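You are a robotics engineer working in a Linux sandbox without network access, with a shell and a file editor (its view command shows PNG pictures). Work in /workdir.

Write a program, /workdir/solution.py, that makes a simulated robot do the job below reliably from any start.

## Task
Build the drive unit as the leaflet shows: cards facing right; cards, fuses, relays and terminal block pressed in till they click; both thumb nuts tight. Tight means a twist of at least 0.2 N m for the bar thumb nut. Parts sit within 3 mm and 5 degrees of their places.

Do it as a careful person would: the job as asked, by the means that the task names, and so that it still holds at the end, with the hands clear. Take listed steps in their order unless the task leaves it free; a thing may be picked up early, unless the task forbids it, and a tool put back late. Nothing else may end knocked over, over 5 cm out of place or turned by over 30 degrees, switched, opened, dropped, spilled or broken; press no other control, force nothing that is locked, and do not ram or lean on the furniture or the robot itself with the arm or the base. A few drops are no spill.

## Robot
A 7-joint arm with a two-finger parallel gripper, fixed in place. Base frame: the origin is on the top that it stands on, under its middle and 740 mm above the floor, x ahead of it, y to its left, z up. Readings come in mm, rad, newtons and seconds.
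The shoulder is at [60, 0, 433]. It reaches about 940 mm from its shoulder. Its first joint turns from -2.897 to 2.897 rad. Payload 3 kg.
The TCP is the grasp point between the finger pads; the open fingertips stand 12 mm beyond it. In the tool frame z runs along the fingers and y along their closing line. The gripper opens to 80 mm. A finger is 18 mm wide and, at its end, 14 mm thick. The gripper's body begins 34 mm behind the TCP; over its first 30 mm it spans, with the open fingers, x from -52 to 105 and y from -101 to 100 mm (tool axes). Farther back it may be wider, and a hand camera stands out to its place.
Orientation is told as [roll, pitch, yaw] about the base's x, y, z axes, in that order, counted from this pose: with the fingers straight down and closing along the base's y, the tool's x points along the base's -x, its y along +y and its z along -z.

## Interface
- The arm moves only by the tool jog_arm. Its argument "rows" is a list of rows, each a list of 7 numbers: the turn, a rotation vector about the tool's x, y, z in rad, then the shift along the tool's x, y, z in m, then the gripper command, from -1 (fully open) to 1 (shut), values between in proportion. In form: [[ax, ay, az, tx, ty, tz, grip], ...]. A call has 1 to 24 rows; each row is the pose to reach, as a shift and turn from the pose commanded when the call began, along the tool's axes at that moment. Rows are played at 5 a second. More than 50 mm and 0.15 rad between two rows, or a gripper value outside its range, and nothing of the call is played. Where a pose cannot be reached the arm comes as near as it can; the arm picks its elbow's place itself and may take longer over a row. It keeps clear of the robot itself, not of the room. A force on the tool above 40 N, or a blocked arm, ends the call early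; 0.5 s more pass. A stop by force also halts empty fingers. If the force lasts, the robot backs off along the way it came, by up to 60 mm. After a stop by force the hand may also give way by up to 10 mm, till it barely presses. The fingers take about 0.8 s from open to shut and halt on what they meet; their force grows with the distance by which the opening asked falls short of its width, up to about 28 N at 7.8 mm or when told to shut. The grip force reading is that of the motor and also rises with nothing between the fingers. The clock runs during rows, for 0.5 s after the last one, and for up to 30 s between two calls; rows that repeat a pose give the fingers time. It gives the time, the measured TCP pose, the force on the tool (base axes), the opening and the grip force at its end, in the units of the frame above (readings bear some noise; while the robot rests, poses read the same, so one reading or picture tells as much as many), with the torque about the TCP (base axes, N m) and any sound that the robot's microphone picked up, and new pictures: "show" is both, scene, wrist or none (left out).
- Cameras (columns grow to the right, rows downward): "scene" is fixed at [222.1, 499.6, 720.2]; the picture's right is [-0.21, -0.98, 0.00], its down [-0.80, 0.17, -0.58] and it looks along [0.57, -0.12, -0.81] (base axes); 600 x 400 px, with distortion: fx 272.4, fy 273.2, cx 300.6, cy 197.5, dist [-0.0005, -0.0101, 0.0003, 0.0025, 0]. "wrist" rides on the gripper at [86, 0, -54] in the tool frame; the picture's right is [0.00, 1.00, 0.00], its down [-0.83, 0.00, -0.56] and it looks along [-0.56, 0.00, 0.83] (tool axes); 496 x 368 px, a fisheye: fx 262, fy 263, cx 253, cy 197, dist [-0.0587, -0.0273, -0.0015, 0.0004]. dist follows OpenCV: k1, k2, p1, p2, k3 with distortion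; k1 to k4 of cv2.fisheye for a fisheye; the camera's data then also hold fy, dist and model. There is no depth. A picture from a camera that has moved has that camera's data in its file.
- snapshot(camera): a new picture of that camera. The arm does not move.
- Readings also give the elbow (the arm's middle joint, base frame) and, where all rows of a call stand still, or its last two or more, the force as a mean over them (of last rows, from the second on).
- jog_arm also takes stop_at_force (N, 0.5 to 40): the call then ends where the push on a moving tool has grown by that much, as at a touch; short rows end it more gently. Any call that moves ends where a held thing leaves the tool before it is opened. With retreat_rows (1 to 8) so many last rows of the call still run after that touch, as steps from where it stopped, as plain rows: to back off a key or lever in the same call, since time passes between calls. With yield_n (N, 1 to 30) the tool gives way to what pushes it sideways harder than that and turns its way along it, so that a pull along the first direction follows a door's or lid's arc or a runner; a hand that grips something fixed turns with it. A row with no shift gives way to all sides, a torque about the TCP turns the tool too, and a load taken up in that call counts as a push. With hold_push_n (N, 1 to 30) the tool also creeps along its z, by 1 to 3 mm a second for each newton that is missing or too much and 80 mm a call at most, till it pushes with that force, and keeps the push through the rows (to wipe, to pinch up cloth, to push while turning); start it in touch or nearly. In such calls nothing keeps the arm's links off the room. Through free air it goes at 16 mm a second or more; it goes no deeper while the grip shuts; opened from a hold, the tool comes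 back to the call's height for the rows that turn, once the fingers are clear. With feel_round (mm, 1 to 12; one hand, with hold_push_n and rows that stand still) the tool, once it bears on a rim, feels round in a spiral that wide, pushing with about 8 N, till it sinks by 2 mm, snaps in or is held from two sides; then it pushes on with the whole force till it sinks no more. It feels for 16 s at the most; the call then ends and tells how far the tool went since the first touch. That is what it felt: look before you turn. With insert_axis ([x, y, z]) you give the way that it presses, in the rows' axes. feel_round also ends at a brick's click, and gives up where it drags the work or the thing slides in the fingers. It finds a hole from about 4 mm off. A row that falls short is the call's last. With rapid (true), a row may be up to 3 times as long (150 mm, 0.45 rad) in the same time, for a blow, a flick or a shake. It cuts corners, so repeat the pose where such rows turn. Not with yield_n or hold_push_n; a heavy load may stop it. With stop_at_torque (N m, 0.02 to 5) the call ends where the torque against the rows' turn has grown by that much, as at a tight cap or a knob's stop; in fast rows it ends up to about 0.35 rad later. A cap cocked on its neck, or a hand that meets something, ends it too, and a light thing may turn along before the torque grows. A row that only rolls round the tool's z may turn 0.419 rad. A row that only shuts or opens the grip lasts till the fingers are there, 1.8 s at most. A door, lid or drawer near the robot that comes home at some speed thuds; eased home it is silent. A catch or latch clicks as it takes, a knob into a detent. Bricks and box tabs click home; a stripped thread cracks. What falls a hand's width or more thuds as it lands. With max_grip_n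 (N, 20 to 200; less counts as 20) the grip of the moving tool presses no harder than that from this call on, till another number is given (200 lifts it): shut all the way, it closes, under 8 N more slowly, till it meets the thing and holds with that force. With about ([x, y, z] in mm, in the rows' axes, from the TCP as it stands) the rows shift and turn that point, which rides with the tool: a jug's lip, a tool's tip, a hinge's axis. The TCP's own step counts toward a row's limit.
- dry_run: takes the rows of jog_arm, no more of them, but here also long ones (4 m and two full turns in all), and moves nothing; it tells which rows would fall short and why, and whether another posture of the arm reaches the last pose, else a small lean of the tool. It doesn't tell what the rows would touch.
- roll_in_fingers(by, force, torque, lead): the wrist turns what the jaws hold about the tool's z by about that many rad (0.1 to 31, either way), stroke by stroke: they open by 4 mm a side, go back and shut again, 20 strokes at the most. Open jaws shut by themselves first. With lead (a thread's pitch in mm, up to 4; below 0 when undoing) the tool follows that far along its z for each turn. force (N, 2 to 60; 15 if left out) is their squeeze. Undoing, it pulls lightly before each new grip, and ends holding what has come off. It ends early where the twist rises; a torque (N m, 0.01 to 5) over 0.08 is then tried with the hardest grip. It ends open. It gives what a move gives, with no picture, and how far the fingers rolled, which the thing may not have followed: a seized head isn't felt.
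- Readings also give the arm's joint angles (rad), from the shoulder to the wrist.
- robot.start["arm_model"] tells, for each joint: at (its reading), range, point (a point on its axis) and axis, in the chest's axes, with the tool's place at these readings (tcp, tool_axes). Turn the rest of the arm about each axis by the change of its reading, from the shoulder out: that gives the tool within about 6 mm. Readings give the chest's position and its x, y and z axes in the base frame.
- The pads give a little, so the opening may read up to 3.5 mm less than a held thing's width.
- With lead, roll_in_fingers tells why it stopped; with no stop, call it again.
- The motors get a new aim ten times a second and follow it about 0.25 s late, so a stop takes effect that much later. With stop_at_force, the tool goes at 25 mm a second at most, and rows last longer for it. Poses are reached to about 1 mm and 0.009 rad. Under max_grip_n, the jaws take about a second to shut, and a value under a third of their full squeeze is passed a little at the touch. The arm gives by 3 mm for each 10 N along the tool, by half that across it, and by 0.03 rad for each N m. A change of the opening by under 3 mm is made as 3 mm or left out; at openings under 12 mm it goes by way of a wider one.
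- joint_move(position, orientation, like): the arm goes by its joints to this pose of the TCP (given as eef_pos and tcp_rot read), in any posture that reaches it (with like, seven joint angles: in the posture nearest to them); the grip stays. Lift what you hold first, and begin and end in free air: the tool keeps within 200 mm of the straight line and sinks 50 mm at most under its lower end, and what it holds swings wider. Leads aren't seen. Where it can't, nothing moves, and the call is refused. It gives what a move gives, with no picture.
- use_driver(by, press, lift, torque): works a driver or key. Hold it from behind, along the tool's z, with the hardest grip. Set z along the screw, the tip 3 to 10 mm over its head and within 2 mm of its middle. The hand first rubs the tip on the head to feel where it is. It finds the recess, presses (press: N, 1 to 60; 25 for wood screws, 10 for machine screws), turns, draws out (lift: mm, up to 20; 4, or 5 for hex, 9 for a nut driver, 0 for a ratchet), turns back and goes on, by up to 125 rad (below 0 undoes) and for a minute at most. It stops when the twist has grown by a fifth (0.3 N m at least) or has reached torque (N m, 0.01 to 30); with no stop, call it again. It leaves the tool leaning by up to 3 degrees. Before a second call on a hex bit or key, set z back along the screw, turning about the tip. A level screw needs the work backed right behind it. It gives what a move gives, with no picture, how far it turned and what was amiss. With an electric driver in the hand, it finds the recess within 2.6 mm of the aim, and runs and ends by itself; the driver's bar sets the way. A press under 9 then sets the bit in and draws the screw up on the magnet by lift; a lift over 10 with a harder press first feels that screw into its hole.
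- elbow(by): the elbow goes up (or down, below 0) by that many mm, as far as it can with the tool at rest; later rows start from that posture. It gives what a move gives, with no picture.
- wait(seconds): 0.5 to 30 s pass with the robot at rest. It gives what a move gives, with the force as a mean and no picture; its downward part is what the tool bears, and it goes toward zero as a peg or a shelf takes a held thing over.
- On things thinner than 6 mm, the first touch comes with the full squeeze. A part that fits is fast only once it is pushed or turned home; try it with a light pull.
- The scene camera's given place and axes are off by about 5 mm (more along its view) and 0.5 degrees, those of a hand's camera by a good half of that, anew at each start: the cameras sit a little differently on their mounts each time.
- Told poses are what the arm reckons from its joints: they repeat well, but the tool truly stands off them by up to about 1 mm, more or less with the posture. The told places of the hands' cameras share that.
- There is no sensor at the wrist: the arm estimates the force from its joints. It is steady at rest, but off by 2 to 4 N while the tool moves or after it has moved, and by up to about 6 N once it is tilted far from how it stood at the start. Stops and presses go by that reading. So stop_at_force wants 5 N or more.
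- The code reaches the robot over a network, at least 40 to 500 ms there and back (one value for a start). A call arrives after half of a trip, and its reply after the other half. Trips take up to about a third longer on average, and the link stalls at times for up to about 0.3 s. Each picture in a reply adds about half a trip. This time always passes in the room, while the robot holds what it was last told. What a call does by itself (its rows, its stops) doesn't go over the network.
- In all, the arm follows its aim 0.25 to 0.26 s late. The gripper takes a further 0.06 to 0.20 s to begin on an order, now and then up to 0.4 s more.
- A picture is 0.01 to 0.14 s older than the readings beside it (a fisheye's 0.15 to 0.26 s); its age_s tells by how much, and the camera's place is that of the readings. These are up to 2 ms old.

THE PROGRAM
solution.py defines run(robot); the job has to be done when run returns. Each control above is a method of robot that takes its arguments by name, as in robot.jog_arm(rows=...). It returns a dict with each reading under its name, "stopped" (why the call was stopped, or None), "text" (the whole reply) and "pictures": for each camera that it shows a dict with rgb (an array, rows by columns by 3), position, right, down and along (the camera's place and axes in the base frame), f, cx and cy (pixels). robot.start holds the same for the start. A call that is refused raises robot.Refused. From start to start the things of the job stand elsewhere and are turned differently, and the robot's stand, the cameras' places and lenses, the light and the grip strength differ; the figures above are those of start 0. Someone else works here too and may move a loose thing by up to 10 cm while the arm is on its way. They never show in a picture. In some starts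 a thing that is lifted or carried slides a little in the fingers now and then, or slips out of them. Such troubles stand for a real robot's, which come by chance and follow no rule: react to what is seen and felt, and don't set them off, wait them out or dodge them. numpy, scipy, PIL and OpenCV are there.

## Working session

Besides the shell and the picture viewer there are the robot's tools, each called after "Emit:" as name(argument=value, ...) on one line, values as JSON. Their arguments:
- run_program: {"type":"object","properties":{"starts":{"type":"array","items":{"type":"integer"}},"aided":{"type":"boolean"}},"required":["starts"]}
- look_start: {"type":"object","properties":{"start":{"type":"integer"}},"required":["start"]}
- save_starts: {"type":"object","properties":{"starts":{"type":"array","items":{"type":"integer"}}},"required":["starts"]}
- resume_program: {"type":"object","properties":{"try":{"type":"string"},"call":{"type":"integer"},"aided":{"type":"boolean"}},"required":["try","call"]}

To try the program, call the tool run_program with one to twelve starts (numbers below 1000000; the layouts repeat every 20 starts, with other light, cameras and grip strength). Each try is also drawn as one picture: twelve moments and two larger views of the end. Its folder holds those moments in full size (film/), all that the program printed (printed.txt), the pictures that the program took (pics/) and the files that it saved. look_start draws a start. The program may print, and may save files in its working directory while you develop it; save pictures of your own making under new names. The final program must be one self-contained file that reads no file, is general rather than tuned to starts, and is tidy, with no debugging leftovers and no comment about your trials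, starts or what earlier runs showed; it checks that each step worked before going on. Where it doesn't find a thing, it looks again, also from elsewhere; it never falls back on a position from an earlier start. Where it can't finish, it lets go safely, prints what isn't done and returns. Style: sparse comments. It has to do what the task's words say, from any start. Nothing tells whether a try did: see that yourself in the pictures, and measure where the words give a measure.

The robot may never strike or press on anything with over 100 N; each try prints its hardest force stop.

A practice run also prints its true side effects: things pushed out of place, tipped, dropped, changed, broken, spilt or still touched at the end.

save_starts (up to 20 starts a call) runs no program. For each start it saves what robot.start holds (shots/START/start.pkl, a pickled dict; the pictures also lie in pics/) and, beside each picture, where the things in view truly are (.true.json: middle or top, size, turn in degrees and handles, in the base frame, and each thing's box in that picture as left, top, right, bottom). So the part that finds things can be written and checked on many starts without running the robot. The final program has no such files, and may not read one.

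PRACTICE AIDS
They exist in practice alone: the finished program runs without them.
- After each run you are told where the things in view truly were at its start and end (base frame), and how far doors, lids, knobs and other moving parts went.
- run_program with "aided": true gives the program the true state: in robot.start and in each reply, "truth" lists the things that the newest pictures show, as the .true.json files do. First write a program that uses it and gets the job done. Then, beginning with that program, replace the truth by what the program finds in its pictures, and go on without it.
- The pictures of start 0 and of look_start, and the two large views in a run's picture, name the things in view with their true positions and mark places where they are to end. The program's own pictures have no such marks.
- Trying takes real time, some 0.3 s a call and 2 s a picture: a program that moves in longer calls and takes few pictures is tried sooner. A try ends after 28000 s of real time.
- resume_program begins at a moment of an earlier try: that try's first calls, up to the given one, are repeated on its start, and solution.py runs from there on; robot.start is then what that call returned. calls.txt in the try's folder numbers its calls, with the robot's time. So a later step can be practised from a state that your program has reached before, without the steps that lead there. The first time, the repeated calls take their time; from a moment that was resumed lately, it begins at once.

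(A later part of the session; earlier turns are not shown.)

```bash
cd /workdir/dev; cat job.py
```

```text
# ---------------------------------------------------------------- the job

SHIFTED = (2, 2, 1, .004, .004, .015)
STANCES = [frame(turn=np.radians(turn)) for turn in ((0, 0, 0), (90, 0, 0), (-90, 0, 0), (0, 90, 0), (0, -90, 0), (180, 0, 0))]
EIGHTHS = np.arange(8) * np.pi / 4
NUDGES = [(0, 0), (.9, 0), (-.9, 0), (0, 0), (0, .9), (0, -.9), (0, 0), (1.6, 0), (-1.6, 0)]


class Job:
    def __init__(self, robot):
        self.arm = Arm(robot)
        self.lenses = {camera: Lens(picture) for camera, picture in robot.start['pictures'].items()}
        self.mount = np.eye(4)
        self.board = Thing('kit board', board_solids(), None, at())
        self.chassis = Thing('chassis', chassis_solids(), self.board, at())
        self.leaflet = Thing('leaflet', BEHIND_BOARD, self.board, at())
        self.parts = [Part(kind, self.board, home, seat) for kind, home, seat in LEAFLET]
        self.grasp = self.grip_doubt = None
        self.detour = False
        self.sightings = []

    @property
    def things(self):
        return [self.board, self.chassis] + [part for part in self.parts if not part.lost]

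    def others(self, thing):
        return [other for other in self.things if other is not thing]

    def relief(self, without=None):
        return Relief(self.board, self.others(without) + [self.leaflet])

    def route(self, relief, start, goal, part=None, grasp=None):
        points = hand_points(round(self.arm.width))[::5]
        if part:
            points = np.vstack([points, apply(inv(grasp.pose), part.hull)])
        return relief.route(start, goal, points)

    def go(self, goal):
        held = next((part for part in self.parts if part.carrier is self.arm), None)
        self.arm.follow(self.route(self.relief(held), self.arm.pose, goal, held, self.grasp))

    # ------------------------------------------------------------ looking

    def look(self):
        picture = self.arm.stay(show='wrist')['pictures']['wrist']
        return View(picture, self.lenses['wrist'], self.mount, Thing('hand', hand_mask(self.arm.width), None, self.arm.pose))

    def confirm(self, part, view):
        """Refines a part's pose; False, with all as it was, if the picture does not show it there."""
        doubts = [Doubt(part, part.spread), Doubt(self.board, SHIFTED), Doubt(self.chassis, SHIFTED)]
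        fit([view] + self.sightings, self.things, doubts[:1], (4,))
        fit([view] + self.sightings, self.things, doubts, (2, 1))
        outline = support(view, self.others(part), part)[0]
        near = np.linalg.norm(doubts[0].shift[:3]) < 2.5
        if outline > .48 or near and Evidence(view, self.others(part)).likeness(part) > -.3:
            return True
        for doubt in doubts:
            doubt.thing.local = doubt.expected
        return False

    def find_kit(self):
        """Looks where the scene camera suggests, then all round, till the wrist camera makes out the chassis."""
        cloud, anywhere = top_view(self.things), scatter((350, 0, 0), 600, 30000)
        evidence = [Pattern(View(self.arm.reply['pictures']['scene'], self.lenses['scene']))]

        def best(poses):
            return search(evidence, cloud, poses, (50, 50, 0, 0, 0, .3))[0]

        self.arm.shift((0, 0, max(340 - self.arm.pose[2, 3], 0)))
        for bearing in (np.clip(bearing_of(best(anywhere)[:, 3]), -.8, .8), 0, .8, -.8, 1.6, -1.6):
            arc = np.linspace(bearing_of(self.arm.pose[:, 3]), bearing, 3)[1:]
            with contextlib.suppress(Trouble):
                self.arm.follow([at(yaw=angle) @ at(420, 0, 340) @ DOWN for angle in arc])
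            view = self.look()
            evidence.append(Pattern(view))
            rough = best(anywhere)
            for turn in (0, np.pi):
                self.board.pose = best(np.tile(rough @ at(yaw=turn), (30, 1, 1)))
                fit([view], self.things, [Doubt(self.board, (20, 20, 2, .005, .005, .1))], (4, 4, 2))
                ahead = apply(inv(view.camera), self.chassis.pose[:3, 3])
                if ahead[2] > .7 * np.linalg.norm(ahead) and support(view, self.others(self.chassis), self.chassis)[0] > .55:
                    return
        raise Trouble('the kit was not found')

    def calibrate(self):
        """Finds how the wrist camera sits on the hand from views of the chassis from several sides."""
        sightings = []
        for x, y, yaw in ((0, -60, 90), (60, -10, 0), (0, 40, -90), (-100, 0, 0)):
            with contextlib.suppress(Trouble):
                self.go(self.chassis.pose @ at(x, y, 170, np.radians(yaw)) @ DOWN)
                view = self.look()
                self.chassis.local = at()
                H = fit([view], self.things, [Doubt(self.chassis, (8, 8, 5, .02, .02, .05))], (4, 2, 1))
                sightings.append((view.camera, self.chassis.pose, H))
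        if len(sightings) < 3:
            raise Trouble('the chassis could not be looked at')
        level = levelled(self.board.pose)
        H = np.diag(np.array([3, 3, 3, .005, .005, .005, 20, 20, .3, .001, .001, .1]) ** -2)
        g = np.zeros(12)
        for camera, pose, information in sightings:
            J = np.c_[-adjoint(inv(pose) @ camera), np.eye(6)]
            weight = inv(inv(information) + np.diag(np.square([.3, .3, .3, .001, .001, .001])))
            H, g = H + J.T @ weight @ J, g + J.T @ weight @ twist_of(inv(level) @ pose)
        mount, chassis = np.linalg.solve(H, g).reshape(2, 6)
        self.mount = moved(mount)
        self.board.pose, self.chassis.local = level @ moved(chassis), at()

    def lose(self, part):
        part.hand_to(self.board)
        part.lost, part.stuck, self.sightings = True, False, []

    def look_at(self, point, height, side):
        """A view from above a point, with the hand turned to that side (rad) as nearly as the arm can."""
        relief, bearing = self.relief(), bearing_of(point)
        shifts = sorted(itertools.product((0, .8, -.8, 1.6, -1.6), (0, 50, -60, -120), (0, 70, -70, 140, -140)),
                        key=lambda shift: np.linalg.norm(np.multiply(shift, (90, 1, 1))))
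        poses = [at(*point[:2], height, bearing + side + turn) @ at(x, y) @ DOWN for turn, x, y in shifts]
        poses = [pose for pose, margin in zip(poses, self.arm.postures(poses)[1])
                 if margin > .15 and relief.room(pose, self.arm.width) > 0]
        for pose in poses[:12]:
            if self.arm.can_follow(self.route(relief, self.arm.pose, pose)):
                self.go(pose)
                view = self.look()
                fit([view], self.things, [Doubt(self.board, SHIFTED), Doubt(self.chassis, SHIFTED)], (2,))
                return view
        raise Trouble('there is no place to look from')

    def hunt(self, part):
        """Finds a lost part: looks round from high up, and closely at whatever has its colours."""
        self.lose(part)
        relief, last = Relief(self.board, self.things), part.centre
        evidence, passed = [], []

        def gather(point, height, side):
            evidence.append(Evidence(self.look_at(point, height, side), self.things + [self.leaflet]))

        for x, y, side in ((0, 0, 0), (0, 0, 1.5), (0, -90, -1.5), (130, 0, 0), (-130, 0, 0), (0, 70, 1.5)):
            with contextlib.suppress(Trouble):
                middle = last + self.board.pose[:3, :3] @ (x, y, 0)
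                gather(middle, 230, side)
                rough, quality = sweep(evidence, relief, part, middle, 160, STANCES, passed)
                print('   hunt', quality, twist_of(inv(self.board.pose) @ rough))
                if quality > .2:
                    centre = apply(rough, part.middle)
                    gather(centre, 140, side - .7)
                    gather(centre, 140, side + .7)
                    if self.make_out(part, centre, evidence[-2:], relief):
                        self.sightings = [e.view for e in evidence[-2:]]
                        return
                    passed.append(centre)
        part.stuck = True
        raise Trouble('it was not found')

    def make_out(self, part, centre, evidence, relief):
        """Settles how a sighted part lies; False if no pose matches the pictures."""
        before, views = part.pose, [e.view for e in evidence]
        home, seat = self.board.pose @ part.home, self.chassis.pose @ part.seat
        resting = [sweep(evidence, relief, part, centre, 20, [stance])[0] for stance in STANCES]
        propped, _ = search(evidence, surface(part), np.repeat(resting, 5, 0), (8, 8, 8, .5, .5, .5))
        pushed = at(*(apply(propped, part.middle) - apply(home, part.middle))[:2]) @ home
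        trials = []
        for start in (home, pushed, seat, propped, *resting):
            part.pose = start
            if np.linalg.norm((part.centre - centre)[:2]) < 40:
                gap = apply(part.local, part.hull)[:, 2].min()
                flat = start is not propped and part.kind.rest != 'holder' and min(abs(gap), abs(gap - FLOOR)) < 1
                part.leaning = not (flat or start is home or start is pushed)
                for scales in ((4, 2), (2, 1)):
                    fit(views, self.things + [part], [Doubt(part, part.spread)], scales)
                part.pose = max(part.twins(range(360)), key=lambda pose: nearness(pose, before) - 10 * abs(pose[2, 1]))
                gains = np.concatenate([e.covered(part) for e in evidence])
                trials.append((part.pose, part.leaning, gains.sum(), len(gains), .02 * nearness(part.pose, before) - .03 * part.leaning))
        if not trials:
            part.pose = before
            return False
        poses, leaning, gains, areas, odds = map(np.array, zip(*trials))
        colours = gains / max(areas[np.argmax(gains)], 20)
        outlines = np.mean([support(view, self.things, part, list(poses)) for view in views], 0)
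        best = np.argmax(outlines + .3 * colours + odds)
        part.lost = min(outlines[best], .3 * colours[best]) < .1 or outlines[best] + .3 * colours[best] < .35
        part.pose, part.leaning = before if part.lost else poses[best], leaning[best]
        if not part.lost and np.linalg.norm(part.centre - apply(seat, part.middle)) < 3:
            part.carrier, part.local = self.chassis, part.seat
        print('   hunted', outlines, colours, best, part.lost, twist_of(inv(self.board.pose) @ poses[best]))
        return not part.lost

    def take_stock(self, part):
        """Checks on the loose parts round this one; one of them may have been put in the hand's way."""
        for other in self.things[2:]:
            if other is not part and other.carrier is self.board and np.linalg.norm(other.centre - part.centre) < 170:
                if not self.confirm(other, self.look_at(other.centre, 120, 0)):
                    self.hunt(other)

    # ------------------------------------------------------------ taking

    def usable(self, relief, pose, choices, play):
        """Those of the grasps that have room and reach at this pose of the part, with their costs added to."""
        fitting = {}
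        for grasp, cost in choices.items():
            tool = pose @ grasp.pose
            if tool[2, 2] < -.5 and all(relief.room(tool, grasp.width + gap) > 0 for gap in (TIGHT, -2)):
                fitting[grasp] = cost + 6 / max(relief.room(tool, grasp.width + play), .5)
        if not fitting:
            return {}
        margins = self.arm.postures([raised(pose @ grasp.pose, z) for grasp in fitting for z in (0, 55)])[1]
        return {grasp: fitting[grasp] + 12 * max(.3 - margin, 0)
                for grasp, margin in zip(fitting, margins.reshape(-1, 2).min(1)) if margin > 0}

    def choose_grasp(self, part, relief, origin, target, choices):
        """The easiest of the grasps with which the part can be carried from the origin to the target, or None."""
        for grasp in sorted(choices, key=choices.get)[:20]:
            source = origin @ grasp.pose
            carry = self.route(relief, source, target @ grasp.pose, part, grasp)
            if self.arm.postures(carry)[1].min() > .02 and self.arm.can_follow(
                    self.route(relief, self.arm.pose, source)[::2] + [source] + carry):
                return grasp
        return None

    def pick(self, part, grasp):
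        planned = part.pose
        opening = self.relief(part).opening(planned @ grasp.pose, grasp.width, 10)
        self.arm.jaws(opening)
        for height in (60, 22):
            goal = raised(part.pose @ grasp.pose, height)
            self.go(goal) if height > 30 else self.arm.gently(goal)
            part.lost = not self.confirm(part, self.look())
            if part.lost or part.distance(planned) > 8:
                raise Trouble('it is not where it was')
        goal = part.pose @ grasp.pose
        self.arm.settle(raised(goal, 22), 1.8)
        self.arm.gently(raised(goal, .3))
        self.arm.settle(goal, .7)
        self.grasp, self.sightings = grasp, []
        self.arm.jaws(0)
        if not self.gripping():
            self.arm.jaws(opening)
            raise Trouble('the fingers did not close on it')
        part.hand_to(self.arm)
        part.local = moved(twist_of(part.local @ grasp.pose) * (1, 0, 1, 0, 1, 0)) @ inv(grasp.pose)
        self.expect_in_hand(part, part.leaning)
        if not self.arm.follow([raised(self.arm.pose, 20)], 10, stop_at_force=20):
            self.arm.jaws(opening)
            self.lose(part)
            raise Trouble('it did not come away')

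    def gripping(self):
        return abs(self.arm.width + 1 - self.grasp.width) < 3

    def expect_in_hand(self, part, upset):
        along, slide = (1, 1.5) if upset else (1, .3) if part.kind is FUSE else (.3, .6)
        swing = .08 if upset else .04 if part.kind.rest == 'holder' else .01
        self.grip_doubt = Doubt(part, (along, 1.2, slide, .01, swing, .012), self.arm.pose)

    def track(self, part, base, view):
        """Refines where the base is and how the part sits in the fingers, in which it may have slid down."""
        doubt, expected = self.grip_doubt, self.grip_doubt.expected
        fit([view], self.things, [Doubt(base, SHIFTED), doubt], (4, 2, 1))
        steady = part.pose
        part.local = at(y=(part.local - expected)[1, 3]) @ expected
        slid = [raised(part.pose, -slide) for slide in np.arange(0, 15, 1.2)]
        best = np.argmax(support(view, self.others(part), part, slid))
        if best:
            part.pose = slid[best]
            doubt.expected = part.local
            fit([view], self.things, [Doubt(base, SHIFTED), doubt], (2, 1))
            before, after = support(view, self.others(part), part, [steady, part.pose])
            if after > max(before + .02, .1):
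                return
        part.pose, doubt.expected = steady, expected

    # ------------------------------------------------------------ placing

    def align(self, part, base, place, entry):
        """Brings the held part to just over its place, by what the camera sees of both."""
        heights = apply(place, part.hull)[:, 2]
        feet = part.hull[heights < heights.min() + 1]

        def over(height):
            return base.pose @ raised(place, height) @ inv(part.local)

        self.go(over(entry + 50))
        self.arm.gently(over(entry + 14))
        for attempt in range(5):
            aimed = over(entry + 3)
            self.track(part, base, self.look())
            held = apply(part.local, feet)
            self.arm.settle(over(entry + 3), .5 if attempt else 1.8, held)
            if attempt and abs(apply(over(entry + 3), held) - apply(aimed, held))[:, :2].max() < .8:
                return

    def lower(self, part, base, place, entry, catch=0):
        """Lowers the held part in short steps till it clicks or bears on something; returns the height left."""
        def left():
            return (inv(base.pose) @ part.pose - place)[2, 3]

        up, rest = base.pose[:3, 2], self.arm.push
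        for _ in range(70):
            height, load = left(), self.arm.push - rest
            limit = 9 if not catch else 12 if self.arm.clicked or height > 9 else catch if height > 2.5 else 28
            if load > limit or height < -16:
                self.arm.shift(max(load - 2, 0) * .3 * up)
                came_free = left() < height - 1.5
                if came_free and height > 0 and not self.arm.clicked:
                    continue
                break
            step = 1.5 if load > 8 else 2 if height > entry - 3 else np.clip(height / 3, 2, 7)
            aim = self.arm.toward(base.pose @ raised(place, height) @ inv(part.local)) if load < 5 else self.arm.pose
            self.arm.follow([frame(-step * up) @ aim])
        return height

    def let_go(self, part, base, place):
        self.arm.jaws(self.relief(part).opening(base.pose @ place @ inv(part.local), self.grasp.width, 6))
        part.carrier, part.local, part.leaning = base, place, place[2, 2] < .9
        self.arm.gently(raised(self.arm.pose, 25), 15)

    def set_down(self, part, spot, anyhow=False):
        self.align(part, self.board, spot, 14 if part.kind.rest == 'holder' and spot[2, 2] > .9 else 4)
        if self.lower(part, self.board, spot, 14) > 4 and not anyhow:
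            self.expect_in_hand(part, True)
            raise Trouble('it did not go down')
        self.let_go(part, self.board, spot)

    def insert(self, part):
        kind = part.kind
        sideways = (inv(part.local)[:3, :2] @ NUDGES[part.blocked % len(NUDGES)])[:2]
        place = part.seat @ at(*sideways)
        self.arm.clicked = False
        self.align(part, self.chassis, place, kind.entry)
        height = self.lower(part, self.chassis, place, kind.entry, kind.catch)
        if not self.arm.clicked and height > (2.5 if kind.catch else kind.entry - 3):
            part.blocked += 1
            self.expect_in_hand(part, True)
            raise Trouble('it did not go in')
        if kind is NUT:
            return self.let_go(part, self.chassis, raised(part.seat, height))
        self.let_go(part, self.chassis, part.seat)
        if not self.arm.clicked and (kind.catch or height > 2):
            self.press(part)
        elif not self.arm.clicked:
            self.check_seat(part)

    def check_seat(self, part):
        view = self.look()
        fit([view], self.things, [Doubt(self.chassis, SHIFTED)], (2, 1))
        seated, *proud = support(view, self.others(part), part, [raised(part.pose, z) for z in (0, 7, 11, 15)])
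        if seated < max(*proud, .07):
            self.lose(part)
            raise Trouble('it does not sit in its place')

    def press(self, part):
        """Pushes a part that stands in its socket home with the shut fingers, and feels how deep it is."""
        relief, top = self.relief(part), part.pose @ at(z=part.hull[:, 2].max() + 12)
        poses = [top @ at(yaw=yaw) @ DOWN for yaw in EIGHTHS]
        margins = self.arm.postures(poses)[1]
        goal = poses[np.argmax([min(relief.room(pose, 0), 4) + 10 * min(margin, .2) for pose, margin in zip(poses, margins)])]
        self.go(raised(goal, part.kind.entry + 25))
        self.arm.jaws(0)
        self.arm.settle(raised(goal, part.kind.entry + 6), 1)
        probe = Thing('top', part.solids, self.arm, inv(goal) @ part.pose)
        height = self.lower(probe, self.chassis, part.seat, part.kind.entry, max(part.kind.catch, 15))
        if not self.arm.clicked and abs(height) > 2:
            part.local, part.leaning = part.seat @ at(z=max(height, 0)), True
            part.hand_to(self.board)
            part.blocked += 1
            raise Trouble('it did not go home')
        self.arm.gently(raised(self.arm.pose, 25), 15)

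    def run_down(self, angle):
        """Spins a nut down its stud in strokes that the last joint can make alone; ends open above it."""
        arm = self.arm
        for _ in range(14):
            reply = arm.call('roll_in_fingers', by=max(min(angle, 1.7 - arm.wrist), .2), force=25, torque=.25, lead=1)
            angle -= reply['fingers rolled']
            arm.opening = arm.width
            arm.jaws(max(arm.width, 38))
            if reply['stopped'] or angle < .5:
                break
            arm.roll(-3.1 - arm.wrist)
        arm.shift((0, 0, 22))

    def wring(self):
        """Turns a gripped nut till it is firm or its ridges force the jaws apart; the twist felt, if either came."""
        twists, narrowest = [0], self.arm.width
        for _ in range(30):
            twists.append(self.arm.roll(.07))
            narrowest = min(narrowest, self.arm.width)
            print('   twist', round(twists[-1], 2), self.arm.width)
            if self.arm.width > narrowest + .35 or min(twists[-2:]) > .5:
                return max(twists[-8:])
        return -np.inf

    def tighten(self, nut):
        """Runs the nut down, then turns it on with the hardest grip and measures the twist that it takes."""
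        arm = self.arm
        arm.jaws(38)
        self.go(at(*nut.centre[:2], nut.centre[2] + 35, bearing_of(nut.centre)) @ DOWN)
        arm.straighten()
        for _ in range(5):
            arm.roll(-1 - arm.wrist)
            idle = np.mean([arm.roll(.07) for _ in range(4)])
            fit([self.look()], self.things, [Doubt(self.chassis, SHIFTED), Doubt(nut, (.5, .5, 3, .005, .005, .01))], (4, 2, 1))
            goal = at(*nut.pose[:3, 3], unfolded(arm.pose)[6]) @ at(z=18.5) @ DOWN
            arm.settle(raised(goal, 22), 1.8)
            arm.gently(goal)
            arm.settle(goal, .7)
            arm.jaws(0)
            if not self.gripping():
                self.lose(nut)
                raise Trouble('it is not on its stud')
            gap = (nut.local - nut.seat)[2, 3]
            if gap < 2 and self.wring() - idle > .22:
                return self.let_go(nut, self.chassis, nut.seat)
            self.run_down(12 + 2 * np.pi * max(gap, 0))
            nut.local = nut.seat
        raise Trouble('it did not come tight')

    def beds(self, part, stances):
        """Poses of the part on bare stretches of the board, those near it and in easy reach first."""
        points = self.relief(part).clearings(np.linalg.norm(np.ptp(part.hull, axis=0)) / 2 + 15)
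        world = apply(self.board.pose, points)
        effort = abs(np.linalg.norm(world, axis=1) - 550) + .7 * np.linalg.norm(world - part.centre, axis=1)
        spots = [at(*point, yaw) @ stance @ frame(-part.middle)
                 for point in points[np.argsort(effort)[:5]] for stance in stances for yaw in EIGHTHS]
        return [raised(spot, FLOOR - apply(spot, part.hull)[:, 2].min()) for spot in spots]

    def stands(self, part):
        """Poses on the board in which the part can be left upright."""
        if part.kind.rest == 'floor':
            return self.beds(part, STANCES[:1])
        loose = [other.centre for other in self.things[2:] if other is not part and other.carrier is self.board]
        return [at(*peer.home[:3, 3], yaw) for yaw in (0, np.pi) for peer in self.parts if peer.kind.rest == part.kind.rest
                and all(np.linalg.norm((centre - apply(self.board.pose, peer.home[:3, 3]))[:2]) > 45 for centre in loose)]

    def fetch(self, part):
        """Gets the part into the hand in a grasp that suits its seat, or else moves it a step nearer to that."""
        relief, seat, every = self.relief(part), self.chassis.pose @ part.seat, grasps(part.kind)
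        wanted = self.usable(relief, seat, every, 6)
        for origin in part.twins(FUSE.rolls if part.kind is FUSE else ALL_ROUND):
            grasp = self.choose_grasp(part, relief, origin, seat, self.usable(relief, origin, wanted, 10))
            if grasp:
                part.pose, self.detour = origin, False
                return self.pick(part, grasp)
        first = self.usable(relief, part.pose, every, 10)
        for spots in (self.stands(part), self.beds(part, STANCES[:5])) if first else ():
            onward = {}
            for spot in spots:
                place = self.board.pose @ spot
                if self.usable(relief, place, wanted, 10):
                    choices = self.usable(relief, place, every, 6)
                    shared = {grasp: cost + choices[grasp] for grasp, cost in first.items() if grasp in choices}
                    grasp = self.choose_grasp(part, relief, part.pose, place, shared)
                    if grasp:
                        self.detour = True
                        self.pick(part, grasp)
                        return self.set_down(part, spot)
                    onward.update(choices)
            wanted = {**wanted, **onward}
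        part.stuck = True
        raise Trouble('there is no way to take it')

    def put_back(self, part, anyhow=False):
        relief, held = self.relief(part), {Grasp(inv(part.local), self.grasp.width): 0}
        for spot in self.stands(part) + self.beds(part, STANCES):
            if self.usable(relief, self.board.pose @ spot, held, 6):
                return self.set_down(part, spot, anyhow)
        raise Trouble('there is no place to put it down')

    def recover(self, part):
        """Gets the hand clear after trouble, with the part if it is still held."""
        self.arm.stay()
        if part.carrier is self.arm and not self.gripping():
            self.lose(part)
        if part.carrier is not self.arm and self.arm.opening == 0:
            self.arm.jaws(self.arm.width + 8)
        self.arm.gently(raised(self.arm.pose, np.clip(170 - self.arm.pose[2, 3], 0, 50)), 20)

    def advance(self, part):
        """Takes a part on from wherever it is; True once it is fitted."""
        if part.carrier is self.arm and (self.detour or part.blocked in (3, 6, 9)):
            self.put_back(part)
        if part.lost or part.stuck:
            self.hunt(part)
        if part.carrier is self.board:
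            self.fetch(part)
        if part.carrier is self.board:
            return False
        if part.carrier is self.arm:
            self.insert(part)
        elif part.kind is not NUT:
            self.press(part)
        if part.kind is NUT:
            self.tighten(part)
        return True

    def install(self, part):
        """Fits a part, mending what goes wrong on the way; False if it has to be left."""
        patience, fitted = 10, False
        while patience > 0 and not fitted:
            patience -= 1
            try:
                fitted = self.advance(part)
            except Trouble as trouble:
                print(f'{part.name}: {trouble}')
                with contextlib.suppress(Trouble):
                    self.recover(part)
                    if part.carrier is self.board and not (part.lost or part.stuck):
                        self.take_stock(part)
                patience -= 4 * part.stuck
        for anyhow in (False, False, True):
            if part.carrier is self.arm:
                with contextlib.suppress(Trouble):
                    self.put_back(part, anyhow)
                with contextlib.suppress(Trouble):
                    self.recover(part)
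        with contextlib.suppress(Trouble):
            self.withdraw()
        return fitted

    def withdraw(self):
        self.board.local, self.chassis.local = levelled(self.board.local), levelled(self.chassis.local)
        self.go(self.chassis.pose @ at(0, -20, 190) @ DOWN)
        self.arm.straighten()


def run(robot):
    job = Job(robot)
    left = list(job.parts)
    try:
        job.find_kit()
        job.calibrate()
        *inside, bar, left_nut, right_nut = job.parts
        for stage in (inside, [bar], [left_nut, right_nut]):
            for part in stage * 2:
                if part in left and job.install(part):
                    left.remove(part)
            if any(part in left for part in stage):
                raise Trouble('a part could not be fitted')
        print('The drive unit is built.')
    except Trouble as trouble:
        print(f'Stopped, as {trouble}. Not fitted: {", ".join(part.name for part in left)}.')
```

```bash
cd /workdir/dev; cat model.py; cat arm.py
```

```text
# ---------------------------------------------------------------- the kit

FLOOR = 8.0
DECK = 18.6
SLOTS = [-105 + 27 * k for k in range(6)]
STUDS = [(-133, 18), (58, 18)]
HOLDERS = [(-315, 58), (-263, 58), (-315, -57), (-211, 58), (-263, -57), (-211, -57)]
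SIDES = (-1, 1)


def board_solids():
    solids = [block(0, -12, 699, 299, (0, FLOOR), 'board')]
    solids += [block(x, -124, 8.8, 28.8, (FLOOR, 16), 'grey') for x in (-60, 60)]
    for x in (200, 265):
        solids += [block(x, -107, 43.6, 8, (FLOOR, 15.8), 'grey')]
        solids += [block(x + 16 * i, -107 + 6.35 * j, 4.9, 3.5, (FLOOR, 20.6), 'grey') for i in SIDES for j in SIDES]
    return solids + [block(x + 3.35 * i, y, 4.1, 52, (FLOOR, 21.7), 'grey') for x, y in HOLDERS for i in SIDES]


def chassis_solids():
    solids = [block(0, 0, 295.7, 155.5, (11.6, 15.6), 'steel'), block(0, 0, 287.8, 149.8, (15.6, DECK), 'deck')]
    solids += [block(-37.5, 18 + 39 * j, 159, 3.3, (DECK, 63.8), 'steel') for j in SIDES]
    ends = [-115.7] + [x + 1.25 * i for x in SLOTS for i in SIDES] + [40.7]
    solids += [Solid(ends[k:k + 2], span(18 + 32.7 * j, 5.7), (DECK, 61.6), 'beige')
               for k in range(0, 14, 2) for j in SIDES]
    solids += [block(x + 2.9 * i, 18, 3.1, 52, (DECK, 25.8), 'black') for x in SLOTS for i in SIDES]
    for x, y in STUDS:
        solids += [disc(x, y, 12.1, (DECK, 92), 'steel'), disc(x, y, 5.4, (92, 110.5), 'steel')]
    solids += [pocket(x, -56, 23, 29.4, 2.7, (DECK, 25.4), 'black') for x in (12, 56)]
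    solids += [pocket(110, -56, 38, 15.9, 2.7, (DECK, 27.6), 'green'),
               pocket(130, 30, 17.7, 52.7, 2.5, (DECK, 34.6), 'steel'),
               disc(92, 40, 39.3, (DECK, 32.2), 'beige', [disc(92, 40, 31.2, (DECK, 32.2))])]
    for x in (-105, -45):
        solids += [block(x, -56, 40.2, 8, (DECK, 23.4), 'black')]
        solids += [block(x + 21.35 * i, -56, 2.5, 8, (DECK, 28.6), 'black') for i in SIDES]
        solids += [block(x + 15 * i, -56 + 6.95 * j, 5.9, 2.9, (DECK, 28.9), 'brass') for i in SIDES for j in SIDES]
    return solids


def card_solids(face, handle, middle):
    chips = [Solid((1, 2.8), span(25 * j, 5.8), (19, 36), 'black') for j in SIDES]
    return [block(0, 0, 2, 70, (0, 58), face), block(0, 0, 2.2, 44, (.2, 6), 'brass'), *middle, *chips,
            block(0, 0, 11.6, 39.8, (58, 71.7), handle)]


@dataclass(eq=False)
class Kind:
    """A sort of part, standing on its origin.

    It is held at height `grip`, the fingertips `bite` beyond that, across one of `jaws` (yaw in degrees, width).
    `entry` is how far it travels from meeting its socket to being home; a catch on the way yields below `catch` N.
    """
    name: str
    solids: list
    grip: float
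    bite: float
    jaws: list
    entry: float
    catch: float = 0
    rest: str = 'floor'
    rolls: tuple = (0,)
    round_about: int = None


ALL_ROUND = range(0, 180, 30)
FUSE = Kind('fuse', [Solid((-9.7, 9.7), (-4.9, 4.9), (.1, 9.9), 'beige', axis=0)]
            + [Solid(span(14.3 * i, 9.2), (-4.9, 4.9), (.1, 9.9), 'steel', axis=0) for i in SIDES],
            5, 3, [(0, 10), (90, 38)], 5, 15, 'cradle', (0, -8, 8, -14, 14), 0)
RELAY = Kind('relay', [block(0, 0, 21.7, 27.8, (0, 5.3), 'black'), block(0, 0, 21.3, 27.2, (5.3, 36), 'orange')],
             26, 8, [(90, 22), (0, 28)], 7, 20)
TERMINAL = Kind('terminal block', [block(0, 0, 35.7, 13.7, (0, 24), 'green')]
                + [disc(x, 0, 4.8, (24, 24.2), 'steel') for x in (-12, -4, 4, 12)],
                19, 7, [(0, 14), (90, 36)], 9, 12)
CAPACITOR = Kind('capacitor', [disc(0, 0, 29.7, (0, 46.8), 'blue'), disc(0, 0, 23.2, (46.8, 48.3), 'steel')],
                 37, 8, [(yaw, 30) for yaw in ALL_ROUND], 14, round_about=2)
FAN = Kind('fan', [block(0, 0, 14.7, 49.7, (0, 49.6), 'black', [Solid((-7.4, 7.4), (-23.2, 23.2), (1.6, 48), axis=0)]),
                   Solid((-7, 7), (-9.8, 9.8), (15, 34.6), 'black', axis=0),
                   Solid((-.5, .5), (-23.2, 23.2), (1.6, 48), 'mask', axis=0)],
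           39, 8, [(0, 50), (90, 15)], 16)
HEAT_SINK = [Solid((1, 4.4), (-18.8, 18.8), (17.5, 45.7), 'steel'),
             *[Solid((4.4, 12.1), span(5.16 * k - 18.05, 1.5), (17.5, 45.7), 'steel') for k in range(8)]]
PROCESSOR = Kind('processor card', card_solids('blue', 'red', [Solid((1, 4), (-13.8, 13.8), (18, 45.6), 'black')]),
                 69.5, 6.5, [(0, 40)], 43.5, 20, 'holder')
AXIS = Kind('axis card', card_solids('card', 'black', HEAT_SINK), 69.5, 6.5, [(0, 40)], 43.5, 20, 'holder')
BAR = Kind('clamp bar', [block(0, 0, 212.7, 21.7, (0, 7.7), 'yellow', [disc(95.5 * i, 0, 7.3, (0, 7.7)) for i in SIDES])],
           4, 2.5, [(0, 22)], 19, 0, 'blocks', (0, -2, 2))
NUT = Kind('thumb nut', [disc(0, 0, 15.6, (0, 5.7), 'brass'), disc(0, 0, 25.6, (5.7, 15.8), 'brass', [disc(0, 0, 6.4, (5.7, 15.8))])],
           11, 7, [(yaw, 26) for yaw in ALL_ROUND], 11, round_about=2)

# The leaflet's order: what, where the kit board holds it, and where it goes on the chassis.
LEAFLET = [(FUSE, at(200, -107, 16), at(-105, -56, 23.6)),
           (FUSE, at(265, -107, 16), at(-45, -56, 23.6)),
           (RELAY, at(195, -47, FLOOR), at(12, -56, DECK)),
           (RELAY, at(255, -47, FLOOR), at(56, -56, DECK)),
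           (TERMINAL, at(215, 18, FLOOR), at(110, -56, DECK)),
           (CAPACITOR, at(205, 88, FLOOR), at(92, 40, DECK)),
           (FAN, at(280, 88, FLOOR), at(130, 30, DECK)),
           *[(AXIS if k else PROCESSOR, frame((*HOLDERS[k], FLOOR), (0, .04, 0)), at(SLOTS[k], 18, DECK))
             for k in range(6)],
           (BAR, at(0, -124, 16), at(-37.5, 18, 92)),
           (NUT, at(315, -47, FLOOR), at(*STUDS[0], 100)),
           (NUT, at(315, 18, FLOOR), at(*STUDS[1], 100))]


# The leaflet leans back on its stand somewhere behind the board.
BEHIND_BOARD = [Solid((-260, 260), (156 + z / 2, 420), (0, z + 10), 'mask') for z in range(0, 270, 10)]


# How far (mm, rad) a resting part may be from where it is thought to be.
ON_BOARD = (4, 4, .1, .002, .002, .12)
IN_HOLDER = (2, 4, .1, .02, .02, .04)
LEANING = (4, 4, 2, .1, .1, .12)


class Thing:
    """Solids that move as one; `local` is their pose on whatever carries them."""

    def __init__(self, name, solids, carrier, local):
        self.name, self.solids, self.carrier, self.local = name, solids, carrier, local
        self.hull = np.vstack([solid.hull for solid in solids])

    @property
    def pose(self):
        return self.carrier.pose @ self.local if self.carrier else self.local

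    @pose.setter
    def pose(self, pose):
        self.local = inv(self.carrier.pose) @ pose if self.carrier else pose

    def hand_to(self, carrier):
        self.carrier, self.local = carrier, inv(carrier.pose) @ self.pose

    def lineage(self):
        return [self] + (self.carrier.lineage() if isinstance(self.carrier, Thing) else [])

    def distance(self, pose):
        """How far any of its points is from where it would be at that pose."""
        return np.linalg.norm(apply(self.pose, self.hull) - apply(pose, self.hull), axis=1).max()


class Part(Thing):
    def __init__(self, kind, board, home, seat):
        super().__init__(kind.name, kind.solids, board, home)
        self.kind, self.home, self.seat = kind, home, seat
        self.lost = self.stuck = self.leaning = False
        self.blocked = 0
        self.middle = (self.hull.min(0) + self.hull.max(0)) / 2

    @property
    def centre(self):
        return apply(self.pose, self.middle)

    @property
    def spread(self):
        return LEANING if self.leaning else IN_HOLDER if self.kind.rest == 'holder' else ON_BOARD

    def twins(self, spins):
        """Poses that look the same as the present one; a round part is spun by these angles (degrees)."""
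        axis = self.kind.round_about
        turns = [(0, 0, 0)] if axis is None else np.outer(np.radians(spins), np.eye(3)[axis])
        flips = (0,) if self.kind.rest == 'holder' else (0, np.pi)
        return [self.pose @ frame(self.middle, turn) @ frame(-self.middle) @ at(yaw=flip) for flip in flips for turn in turns]


# ---------------------------------------------------------------- the arm

class Trouble(Exception):
    """A step did not go as planned; looking and trying again may mend it."""


def bearing_of(point):
    """The direction of a point from the shoulder."""
    return np.arctan2(point[1], point[0] - 60)


def unfolded(pose):
    """A tool pose as position, lean from straight down, and yaw within the last joint's range."""
    axis = np.cross((0, 0, -1), pose[:3, 2])
    lean = axis * np.arccos(np.clip(-pose[2, 2], -1, 1)) / (np.linalg.norm(axis) + 1e-12)
    level = frame(turn=-lean) @ pose @ DOWN
    middle = bearing_of(pose[:, 3]) + np.pi / 4
    return np.r_[pose[:3, 3], lean, middle + (np.arctan2(level[1, 0], level[0, 0]) - middle + np.pi) % (2 * np.pi) - np.pi]


def folded(values):
    return frame(values[:3], values[3:6]) @ at(yaw=values[6]) @ DOWN


def between(start, goal, step, turn):
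    a, b = unfolded(start), unfolded(goal)
    count = int(max(np.linalg.norm((b - a)[:3]) / step, np.linalg.norm((b - a)[3:6]) / turn + abs(b - a)[6] / turn))
    return [folded(values) for values in np.linspace(a, b, count + 2)]


class Arm:
    def __init__(self, robot):
        self.robot, self.reply = robot, robot.start
        self.opening = self.reply['grip_width']
        self.clicked = False
        model = self.reply['arm_model']
        chest = np.array(self.reply['chest position'])
        self.zero = np.array(model['at'])
        self.low, self.high = np.array(model['range']).T
        self.low[3:5], self.high[4] = (.7, -1.3), 1.3  # elbow not stretched, wrist not turned over
        self.axes = np.array(model['axis']) / np.linalg.norm(model['axis'], axis=1, keepdims=True)
        self.pivots = model['point'] + chest
        self.tool = frame(model['tcp'] + chest, Rotation.from_matrix(np.transpose(model['tool_axes'])).as_rotvec())

    @property
    def pose(self):
        return frame(self.reply['eef_pos'], Rotation.from_euler('xyz', self.reply['tcp_rot']).as_rotvec()) @ DOWN

    @property
    def push(self):
        return self.reply['ft_force'][2]

    @property
    def width(self):
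        return self.reply['grip_width']

    @property
    def wrist(self):
        return self.reply['joint angles'][6]

    @property
    def grip(self):
        return float(np.clip(1 - self.opening / 40, -1, 1))

    def ask(self, control, **arguments):
        try:
            return getattr(self.robot, control)(**arguments)
        except self.robot.Refused as refusal:
            raise Trouble(f'a move was refused ({refusal})') from None

    def call(self, control, **arguments):
        self.reply = self.ask(control, **arguments)
        self.clicked |= 'snap' in self.reply['text'] or 'click' in self.reply['text']
        stopped = self.reply['stopped'] or ''
        if 'left the tool' in stopped:
            raise Trouble('it slipped out of the fingers')
        if 'passed its limit' in stopped or 'blocked' in stopped:
            raise Trouble('the hand met something')
        return self.reply

    def forward(self, joints):
        """Tool poses and Jacobians (lengths in units of 300 mm) for rows of joint angles."""
        T, axes, pivots = np.tile(np.eye(4), (len(joints), 1, 1)), [], []
        for axis, pivot, angles in zip(self.axes, self.pivots, (joints - self.zero).T):
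            axes.append(T[:, :3, :3] @ axis)
            pivots.append(T[:, :3, :3] @ pivot + T[:, :3, 3])
            turn = np.tile(np.eye(4), (len(joints), 1, 1))
            turn[:, :3, :3] = Rotation.from_rotvec(np.outer(angles, axis)).as_matrix()
            turn[:, :3, 3] = pivot - turn[:, :3, :3] @ pivot
            T = T @ turn
        T = T @ self.tool
        return T, np.concatenate([np.cross(axes, T[:, :3, 3] - pivots) / 300, axes], 2).transpose(1, 2, 0)

    def postures(self, goals):
        """Elbow-up joint angles for the goals, and how far they stay from a limit (below 0: out of reach)."""
        goals = np.array(goals)
        joints = np.tile((0, .3, 0, 2, 0, .8, 0), (len(goals), 1))
        joints[:, 0] = bearing_of(goals[:, :, 3].T)
        joints[:, 6] = joints[:, 0] - [unfolded(goal)[6] for goal in goals]
        unwound = np.pi - .2 - abs(joints[:, 6] + np.pi / 4)
        for k in range(30):
            T, J = self.forward(joints)
            miss = np.c_[(goals[:, :3, 3] - T[:, :3, 3]) / 300,
                         Rotation.from_matrix(goals[:, :3, :3] @ T[:, :3, :3].transpose(0, 2, 1)).as_rotvec()]
            ease = (joints * (0, 0, -.4, 0, -.1, 0, 0))[..., None] * (k < 24)
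            Jt = J.transpose(0, 2, 1)
            step = (ease + Jt @ np.linalg.solve(J @ Jt + 1e-3 * np.eye(6), miss[..., None] - J @ ease))[..., 0]
            joints = np.clip(joints + step / np.maximum(1, abs(step).max(1, keepdims=True) / .4), self.low, self.high)
        margin = np.c_[joints - self.low, self.high - joints, unwound].min(1)
        return joints, np.where(np.linalg.norm(miss, axis=1) < .003, margin, -1)

    def rows(self, poses):
        twists = [twist_of(inv(self.pose) @ pose) for pose in poses]
        return [[*twist[3:].tolist(), *(twist[:3] / 1000).tolist(), self.grip] for twist in twists]

    def can_follow(self, way):
        way = [way[k] for k in np.unique(np.linspace(0, len(way) - 1, 24).round().astype(int))]
        return 'every row is in reach' in self.ask('dry_run', rows=self.rows(way))['text']

    def follow(self, way, step=40, **options):
        """Goes through the poses; False if a touch ended the move first."""
        way = [pose for a, b in zip([self.pose] + way, way) for pose in between(a, b, step, .125)[1:]]
        for k in range(0, len(way), 24):
            reply = self.call('jog_arm', rows=self.rows(way[k:k + 24]), **options)
            if 'out of reach' in reply['text']:
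                raise Trouble('a pose was out of reach')
            if reply['stopped']:
                return False
        return True

    def gently(self, goal, force=11):
        if not self.follow([goal], 10, stop_at_force=force):
            raise Trouble('the hand touched something')

    def shift(self, vector):
        self.follow([frame(vector) @ self.pose])

    def toward(self, goal):
        """A share of the way to the goal: the joints stick, and a full correction overshoots."""
        return self.pose @ moved(.35 * twist_of(inv(self.pose) @ goal))

    def settle(self, goal, tolerance, points=np.zeros((1, 3))):
        """Corrects till these points of the tool frame are where the goal puts them."""
        for _ in range(5):
            miss = abs(apply(goal, points) - apply(self.pose, points)).max(0)
            if (miss < (tolerance, tolerance, .9)).all():
                break
            self.follow([goal if miss.max() > 1.8 else self.toward(goal)])

    def roll(self, angle):
        """Turns the hand about its own axis; returns the twist that it then feels."""
        steps = np.linspace(0, angle, int(abs(angle) / .3) + 2)[1:].tolist()
        return self.call('jog_arm', rows=[[0, 0, step, 0, 0, 0, self.grip] for step in steps])['ft_torque'][2]

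    def stay(self, **options):
        return self.call('jog_arm', rows=self.rows([self.pose]), **options)

    def jaws(self, opening):
        if opening != self.opening:
            self.opening = opening
            self.stay()

    def straighten(self):
        """Brings a strayed elbow back; for use in free air."""
        (joints,), (margin,) = self.postures([self.pose])
        if margin > 0 and abs(joints - self.reply['joint angles']).max() > .35:
            with contextlib.suppress(Trouble):
                self.call('joint_move', position=self.reply['eef_pos'], orientation=self.reply['tcp_rot'], like=joints.tolist())
```

```bash
cd /workdir/dev; cat q46.py; cat off.py; cat q47.py; cat x8.py; cat show.sh; cat ed.py; cat lib.py; cat build.py
```

```text
"""failed recoveries of a run: first 'no way' per part, with the last close view"""
from off import *
import glob,re,sys
cases=[]
for run in sorted(glob.glob('../runs/033*')):
    seen=set(); n=0; k=None
    for l in open(run+'/log.txt'):
        m=re.match(r'=== part (\d+)',l)
        if m: k=int(m[1])
        m=re.match(r'(\d+) \d+s ',l)
        if m: n=int(m[1])
        if 'no way to take' in l and k not in seen:
            seen.add(k); cases.append((os.path.basename(run),k,n))
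pickle.dump(cases,open('stuck.pkl','wb'))
ims=[]
for i,(run,k,n) in enumerate(cases):
    f=[f for f in sorted(glob.glob(f'../runs/{run}/v*.pkl')) if int(f[-8:-4])<=n][-1]
    j=job_at(run,n+1); p=j.parts[k]; v,T=rec(f); T[2+k].carrier=T[0]; T[2+k].local=p.local
    print(i,run[4:],k,p.name[:5],n,apply(p.local,p.middle).round(),'up',p.local[:3,2],'x',p.local[:3,0])
    im=show(v,T,2,around(v,T[2+k],95,80)); cv2.putText(im,str(i),(5,25),0,.9,(255,0,0),2); ims.append(im)
ims+=[ims[0]*0]*(-len(ims)%4)
save('q46',np.vstack([np.hstack(ims[r:r+4]) for r in range(0,12,4)])); save('q46b',np.vstack([np.hstack(ims[r:r+4]) for r in range(12,len(ims),4)]))
from lib import *
class FakeRobot:
    Refused=RuntimeError
    def __init__(s,start): s.start=start
def job_at(run,n):
    """a Job with the beliefs of a run after call n; nothing moves"""
    j=Job(FakeRobot(pickle.load(open(f'/workdir/runs/{run}/start.pkl','rb'))))
    f=open(f'/workdir/runs/{run}/states.pkl','rb')
    with contextlib.suppress(EOFError):
        while True:
            st=pickle.load(f)
            if st['n']>n: break
    j.mount=st['mount']
    for t,(c,l) in zip(j.things,st['things']): t.carrier,t.local=(None if c is None else j.arm if c=='arm' else j.things[c]),l
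    for p,fl in zip(j.parts,st['flags']): p.lost,p.leaning,p.blocked=fl
    j.arm.jaws=lambda o:None; j.arm.can_follow=lambda w:True
    return j
"""whole views with overlay: run n n n"""
from lib import *
import sys,glob
ims=[]
for a in sys.argv[1:]:
    s,n=a.split(':'); run=glob.glob(f'/workdir/runs/{s.replace("_","_start")}')[0]
    f=[f for f in sorted(glob.glob(run+'/v*.pkl')) if int(f[-8:-4])>=int(n)][0]; v,T=rec(f)
    lost=[fl[0] for fl in load(f)['state']['flags']]; T=T[:2]+[t for t,l in zip(T[2:],lost) if not l]
    im=cv2.resize(show(v,T,2),(760,564),interpolation=cv2.INTER_AREA); cv2.putText(im,f'{s}:{f[-8:-4]}',(5,25),0,.7,(255,0,0),2); ims.append(im)
ims+=[ims[0]*0]*(len(ims)%2)
save('q47',np.vstack([np.hstack(ims[r:r+2]) for r in range(0,len(ims),2)]))

# drop each listed part once, early in its carry
_align, _inst2 = Job.align, Job.install
_done = set()
def align(j, part, base, place, entry):
    k = j.parts.index(part); a = j.arm
    if k in DROPS and k not in _done:
        _done.add(k)
        way = j.route(j.relief(part), a.pose, base.pose @ place @ at(z=entry + 50) @ inv(part.local), part, j.grasp)
        way = [pose for p, q in zip([a.pose] + way, way) for pose in between(p, q, 40, .125)[1:]]
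        far = [np.linalg.norm((p - a.pose)[:2, 3]) for p in way]
        n = min(int(np.searchsorted(np.maximum.accumulate(far), DROPS[k] - 20)), len(way) - 3, 18)
        rows = a.rows(way[:n + 4])
        for r in rows[n:]: r[6] = 1 - (j.grasp.width + 8) / 40
        with contextlib.suppress(Trouble): a.call('jog_arm', rows=rows)
        a.stay(); a.opening = 0; a.stay(); print(f'DROP {k} {part.name} at row {n} of {len(way)} far {far[n]:.0f}')
        raise Trouble('it slipped out of the fingers')
    return _align(j, part, base, place, entry)
def install2(j, part):
    r = _inst2(j, part); k = j.parts.index(part)
    if not r and k not in _failed: _failed.add(k); return False
    return True
_failed = set()
Job.align, Job.install = align, install2
_run2 = run
def run(robot):
    global DROPS
    import zlib
    r = np.random.default_rng(zlib.crc32(robot.start['pictures']['scene']['rgb'].tobytes()))
    ks = [*r.choice(7, 4, replace=False), *(7 + r.choice(6, 2, replace=False)), 13 + r.choice(3)]
    DROPS = {int(k): r.uniform(0, 100) for k in ks}
    _run2(robot)
show () 
{ 
    awk -v a=$2 -v b=$3 '/^[0-9]+ /{n=$1} n>=a&&n<=b' runs/033_start$1/log.txt | grep -vE "grasp None|dry |look.look|look_at.go|truth|colour|fit kit board" | sed -E 's/ q \[[^]]*\]//; s/kit board \[[^]]*\]//; s/ [0-9.]+s$//' | tr -s ' ' | cut -c1-${4:-150}
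}
def sub(f,*pairs):
    s=open(f).read()
    for a,b in zip(pairs[::2],pairs[1::2]):
        assert a in s,(f,a)
        s=s.replace(a,b)
    open(f,'w').write(s)
def cut(f,a,b,new):
    s=open(f).read(); i=s.index(a); j=s.index(b,i) if b else len(s); open(f,'w').write(s[:i]+new+s[j:])
import os,pickle,time
D=os.path.dirname(os.path.abspath(__file__))
from scipy.linalg import block_diag
for f in ('core','model','eyes','arm','plan','job'):
    if os.path.exists(f'{D}/{f}.py'): exec(compile(open(f'{D}/{f}.py').read(),f'{f}.py','exec'))
from vis import load,save,gam
from kits import kit
np.set_printoptions(suppress=True,precision=2,linewidth=200); U=np.array([1,1,1,1e3,1e3,1e3])
def toolpose(r):
    T=frame(r['eef_pos']); T[:3,:3]=Rotation.from_euler('xyz',r['tcp_rot']).as_matrix()@DOWN[:3,:3]; return T
def world(i):
    x,y,a=kit(i); b=Thing('board',board_solids(),None,at(x,y,0,a)); c=Thing('chassis',chassis_solids(),b,at()); return [b,c]+[Part(k,b,h,s) for k,h,s in LEAFLET]
L0={}
def view(f,mount=np.eye(4)):
    d=load(f); l=L0.setdefault(d['pic']['f'],Lens(d['pic'])); return View(d['pic'],l,mount,Thing('hand',hand_mask(d['r']['grip_width']),None,toolpose(d['r'])))
def show(v,things,z=3,box=(0,0,496,368),plain=False):
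    box=np.clip(np.array(box).astype(int),0,v.lens.shape[::-1]*2); dep,lab,_=render(v.lens,v.bodies(things),1,box)
    im=cv2.resize(gam(v.rgb[box[1]:box[3],box[0]:box[2]],.7),None,fx=z,fy=z,interpolation=cv2.INTER_CUBIC)
    if plain: return im
    for ax in (0,1):
        vv,u=np.nonzero(np.diff(lab,axis=1-ax)); k=(u+vv)%2==0; u,vv=u[k],vv[k]
        im[np.clip(((vv+.5+.5*ax)*z/2).astype(int),0,im.shape[0]-1),np.clip(((u+.5+.5*(1-ax))*z/2).astype(int),0,im.shape[1]-1)]=(255,0,255)
    return im
def rec(f):
    """view and things as the run believed them when the picture was taken"""
    d=load(f); st=d['state']; v=view(f,st['mount']); T=world(0)
    for t,(c,l) in zip(T,st['things']): t.carrier,t.local=(v.hand if c=='arm' else None if c is None else T[c]),l
    return v,T
def around(v,p,w=80,h=80):
    c=v.lens.project(apply(inv(v.camera)@p.pose,p.hull.mean(0))); c=np.clip(c,(w,h),(496-w,368-h)); return np.r_[c-(w,h),c+(w,h)].round()
import sys,os
D=os.path.dirname(os.path.abspath(__file__))
a=dict(x.split('=') for x in sys.argv[1:] if '=' in x)
s=''.join(open(f'{D}/{f}.py').read() for f in ('core','model','eyes','arm','plan','job'))
s=''.join(l for l in s.splitlines(True) if 'compare.last' not in l)
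if 'final' not in sys.argv:
    s+=f"\n\nONLY = {a.get('only','None')}\nRESUME = {(('/workdir/runs/'+a['resume'].split(':')[0], int(a['resume'].split(':')[1])) if 'resume' in a else None)!r}\n"+open(f'{D}/devwrap.py').read()
    if 'extra' in a: s+=open(f"{D}/{a['extra']}").read()
compile(s,'solution.py','exec'); open(f'{D}/../solution.py','w').write(s); print(len(s.splitlines()),'lines')
```

```bash
cd /workdir/dev; export OMP_NUM_THREADS=1 OPENBLAS_NUM_THREADS=1; for f in core model eyes arm plan job; do cp $f.py old/${f}_033.py; done; python3 q46.py
```

```text
0 start41 12 axis  966 [-286.   57.   25.] up [-1.    0.02  0.07] x [-0.07  0.01 -1.  ]
1 start43 7 proce 362 [-92.  18.  75.] up [-0.13 -0.   -0.99] x [ 0.99  0.   -0.13]
2 start43 8 axis  423 [-258.   58.   44.] up [0.04 0.   1.  ] x [ 1.    0.   -0.04]
3 start43 12 axis  851 [-366.  -54.   10.] up [1.   0.03 0.01] x [ 0.01 -0.   -1.  ]
4 start43 13 clamp 1120 [-21. -91.  12.] up [ 0. -0.  1.] x [ 1.   -0.02 -0.  ]
5 start44 10 axis  676 [-162.   59.   19.] up [ 0.97 -0.22  0.1 ] x [ 0.1  -0.03 -0.99]
6 start46 1 fuse 90 [ 267. -121.   14.] up [-0.  0.  1.] x [ 0.75  0.66 -0.  ]
7 start46 10 axis  471 [-164.   53.   18.] up [ 0.99 -0.01  0.17] x [ 0.17 -0.06 -0.98]
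8 start46 11 axis  511 [-166.  -34.   22.] up [0.91 0.4  0.12] x [ 0.17 -0.1  -0.98]
9 start47 1 fuse 87 [238. -65.  13.] up [-0.  0.  1.] x [ 0.94 -0.35  0.  ]
10 start47 7 proce 327 [-307.   52.   24.] up [-1.    0.03 -0.02] x [-0.02 -0.01  1.  ]
11 start47 11 axis  475 [-184.   -4.   22.] up [ 0.98 -0.05 -0.17] x [-0.18 -0.43 -0.89]
12 start50 1 fuse 61 [213. -64.  12.] up [0. 0. 1.] x [ 0.95  0.32 -0.  ]
13 start50 2 relay 99 [209. -47.  27.] up [ 0. -0. -1.] x [ 1.    0.06 -0.  ]
14 start50 11 axis  477 [-166.  -19.   22.] up [-0.16 -0.99 -0.05] x [-0.14 -0.03  0.99]
15 start50 12 axis  514 [-138.  -87.   23.] up [ 0.96 -0.23 -0.16] x [-0.06  0.38 -0.92]
16 start52 12 axis  621 [-165.  -39.   18.] up [ 0.99 -0.12  0.11] x [ 0.11 -0.02 -0.99]
17 start55 7 proce 482 [199.  59.  13.] up [-1.   -0.01  0.07] x [-0.07  0.01 -1.  ]
18 start55 10 axis  589 [-165.   52.   17.] up [ 0.99 -0.1   0.11] x [ 0.1  -0.04 -0.99]
```

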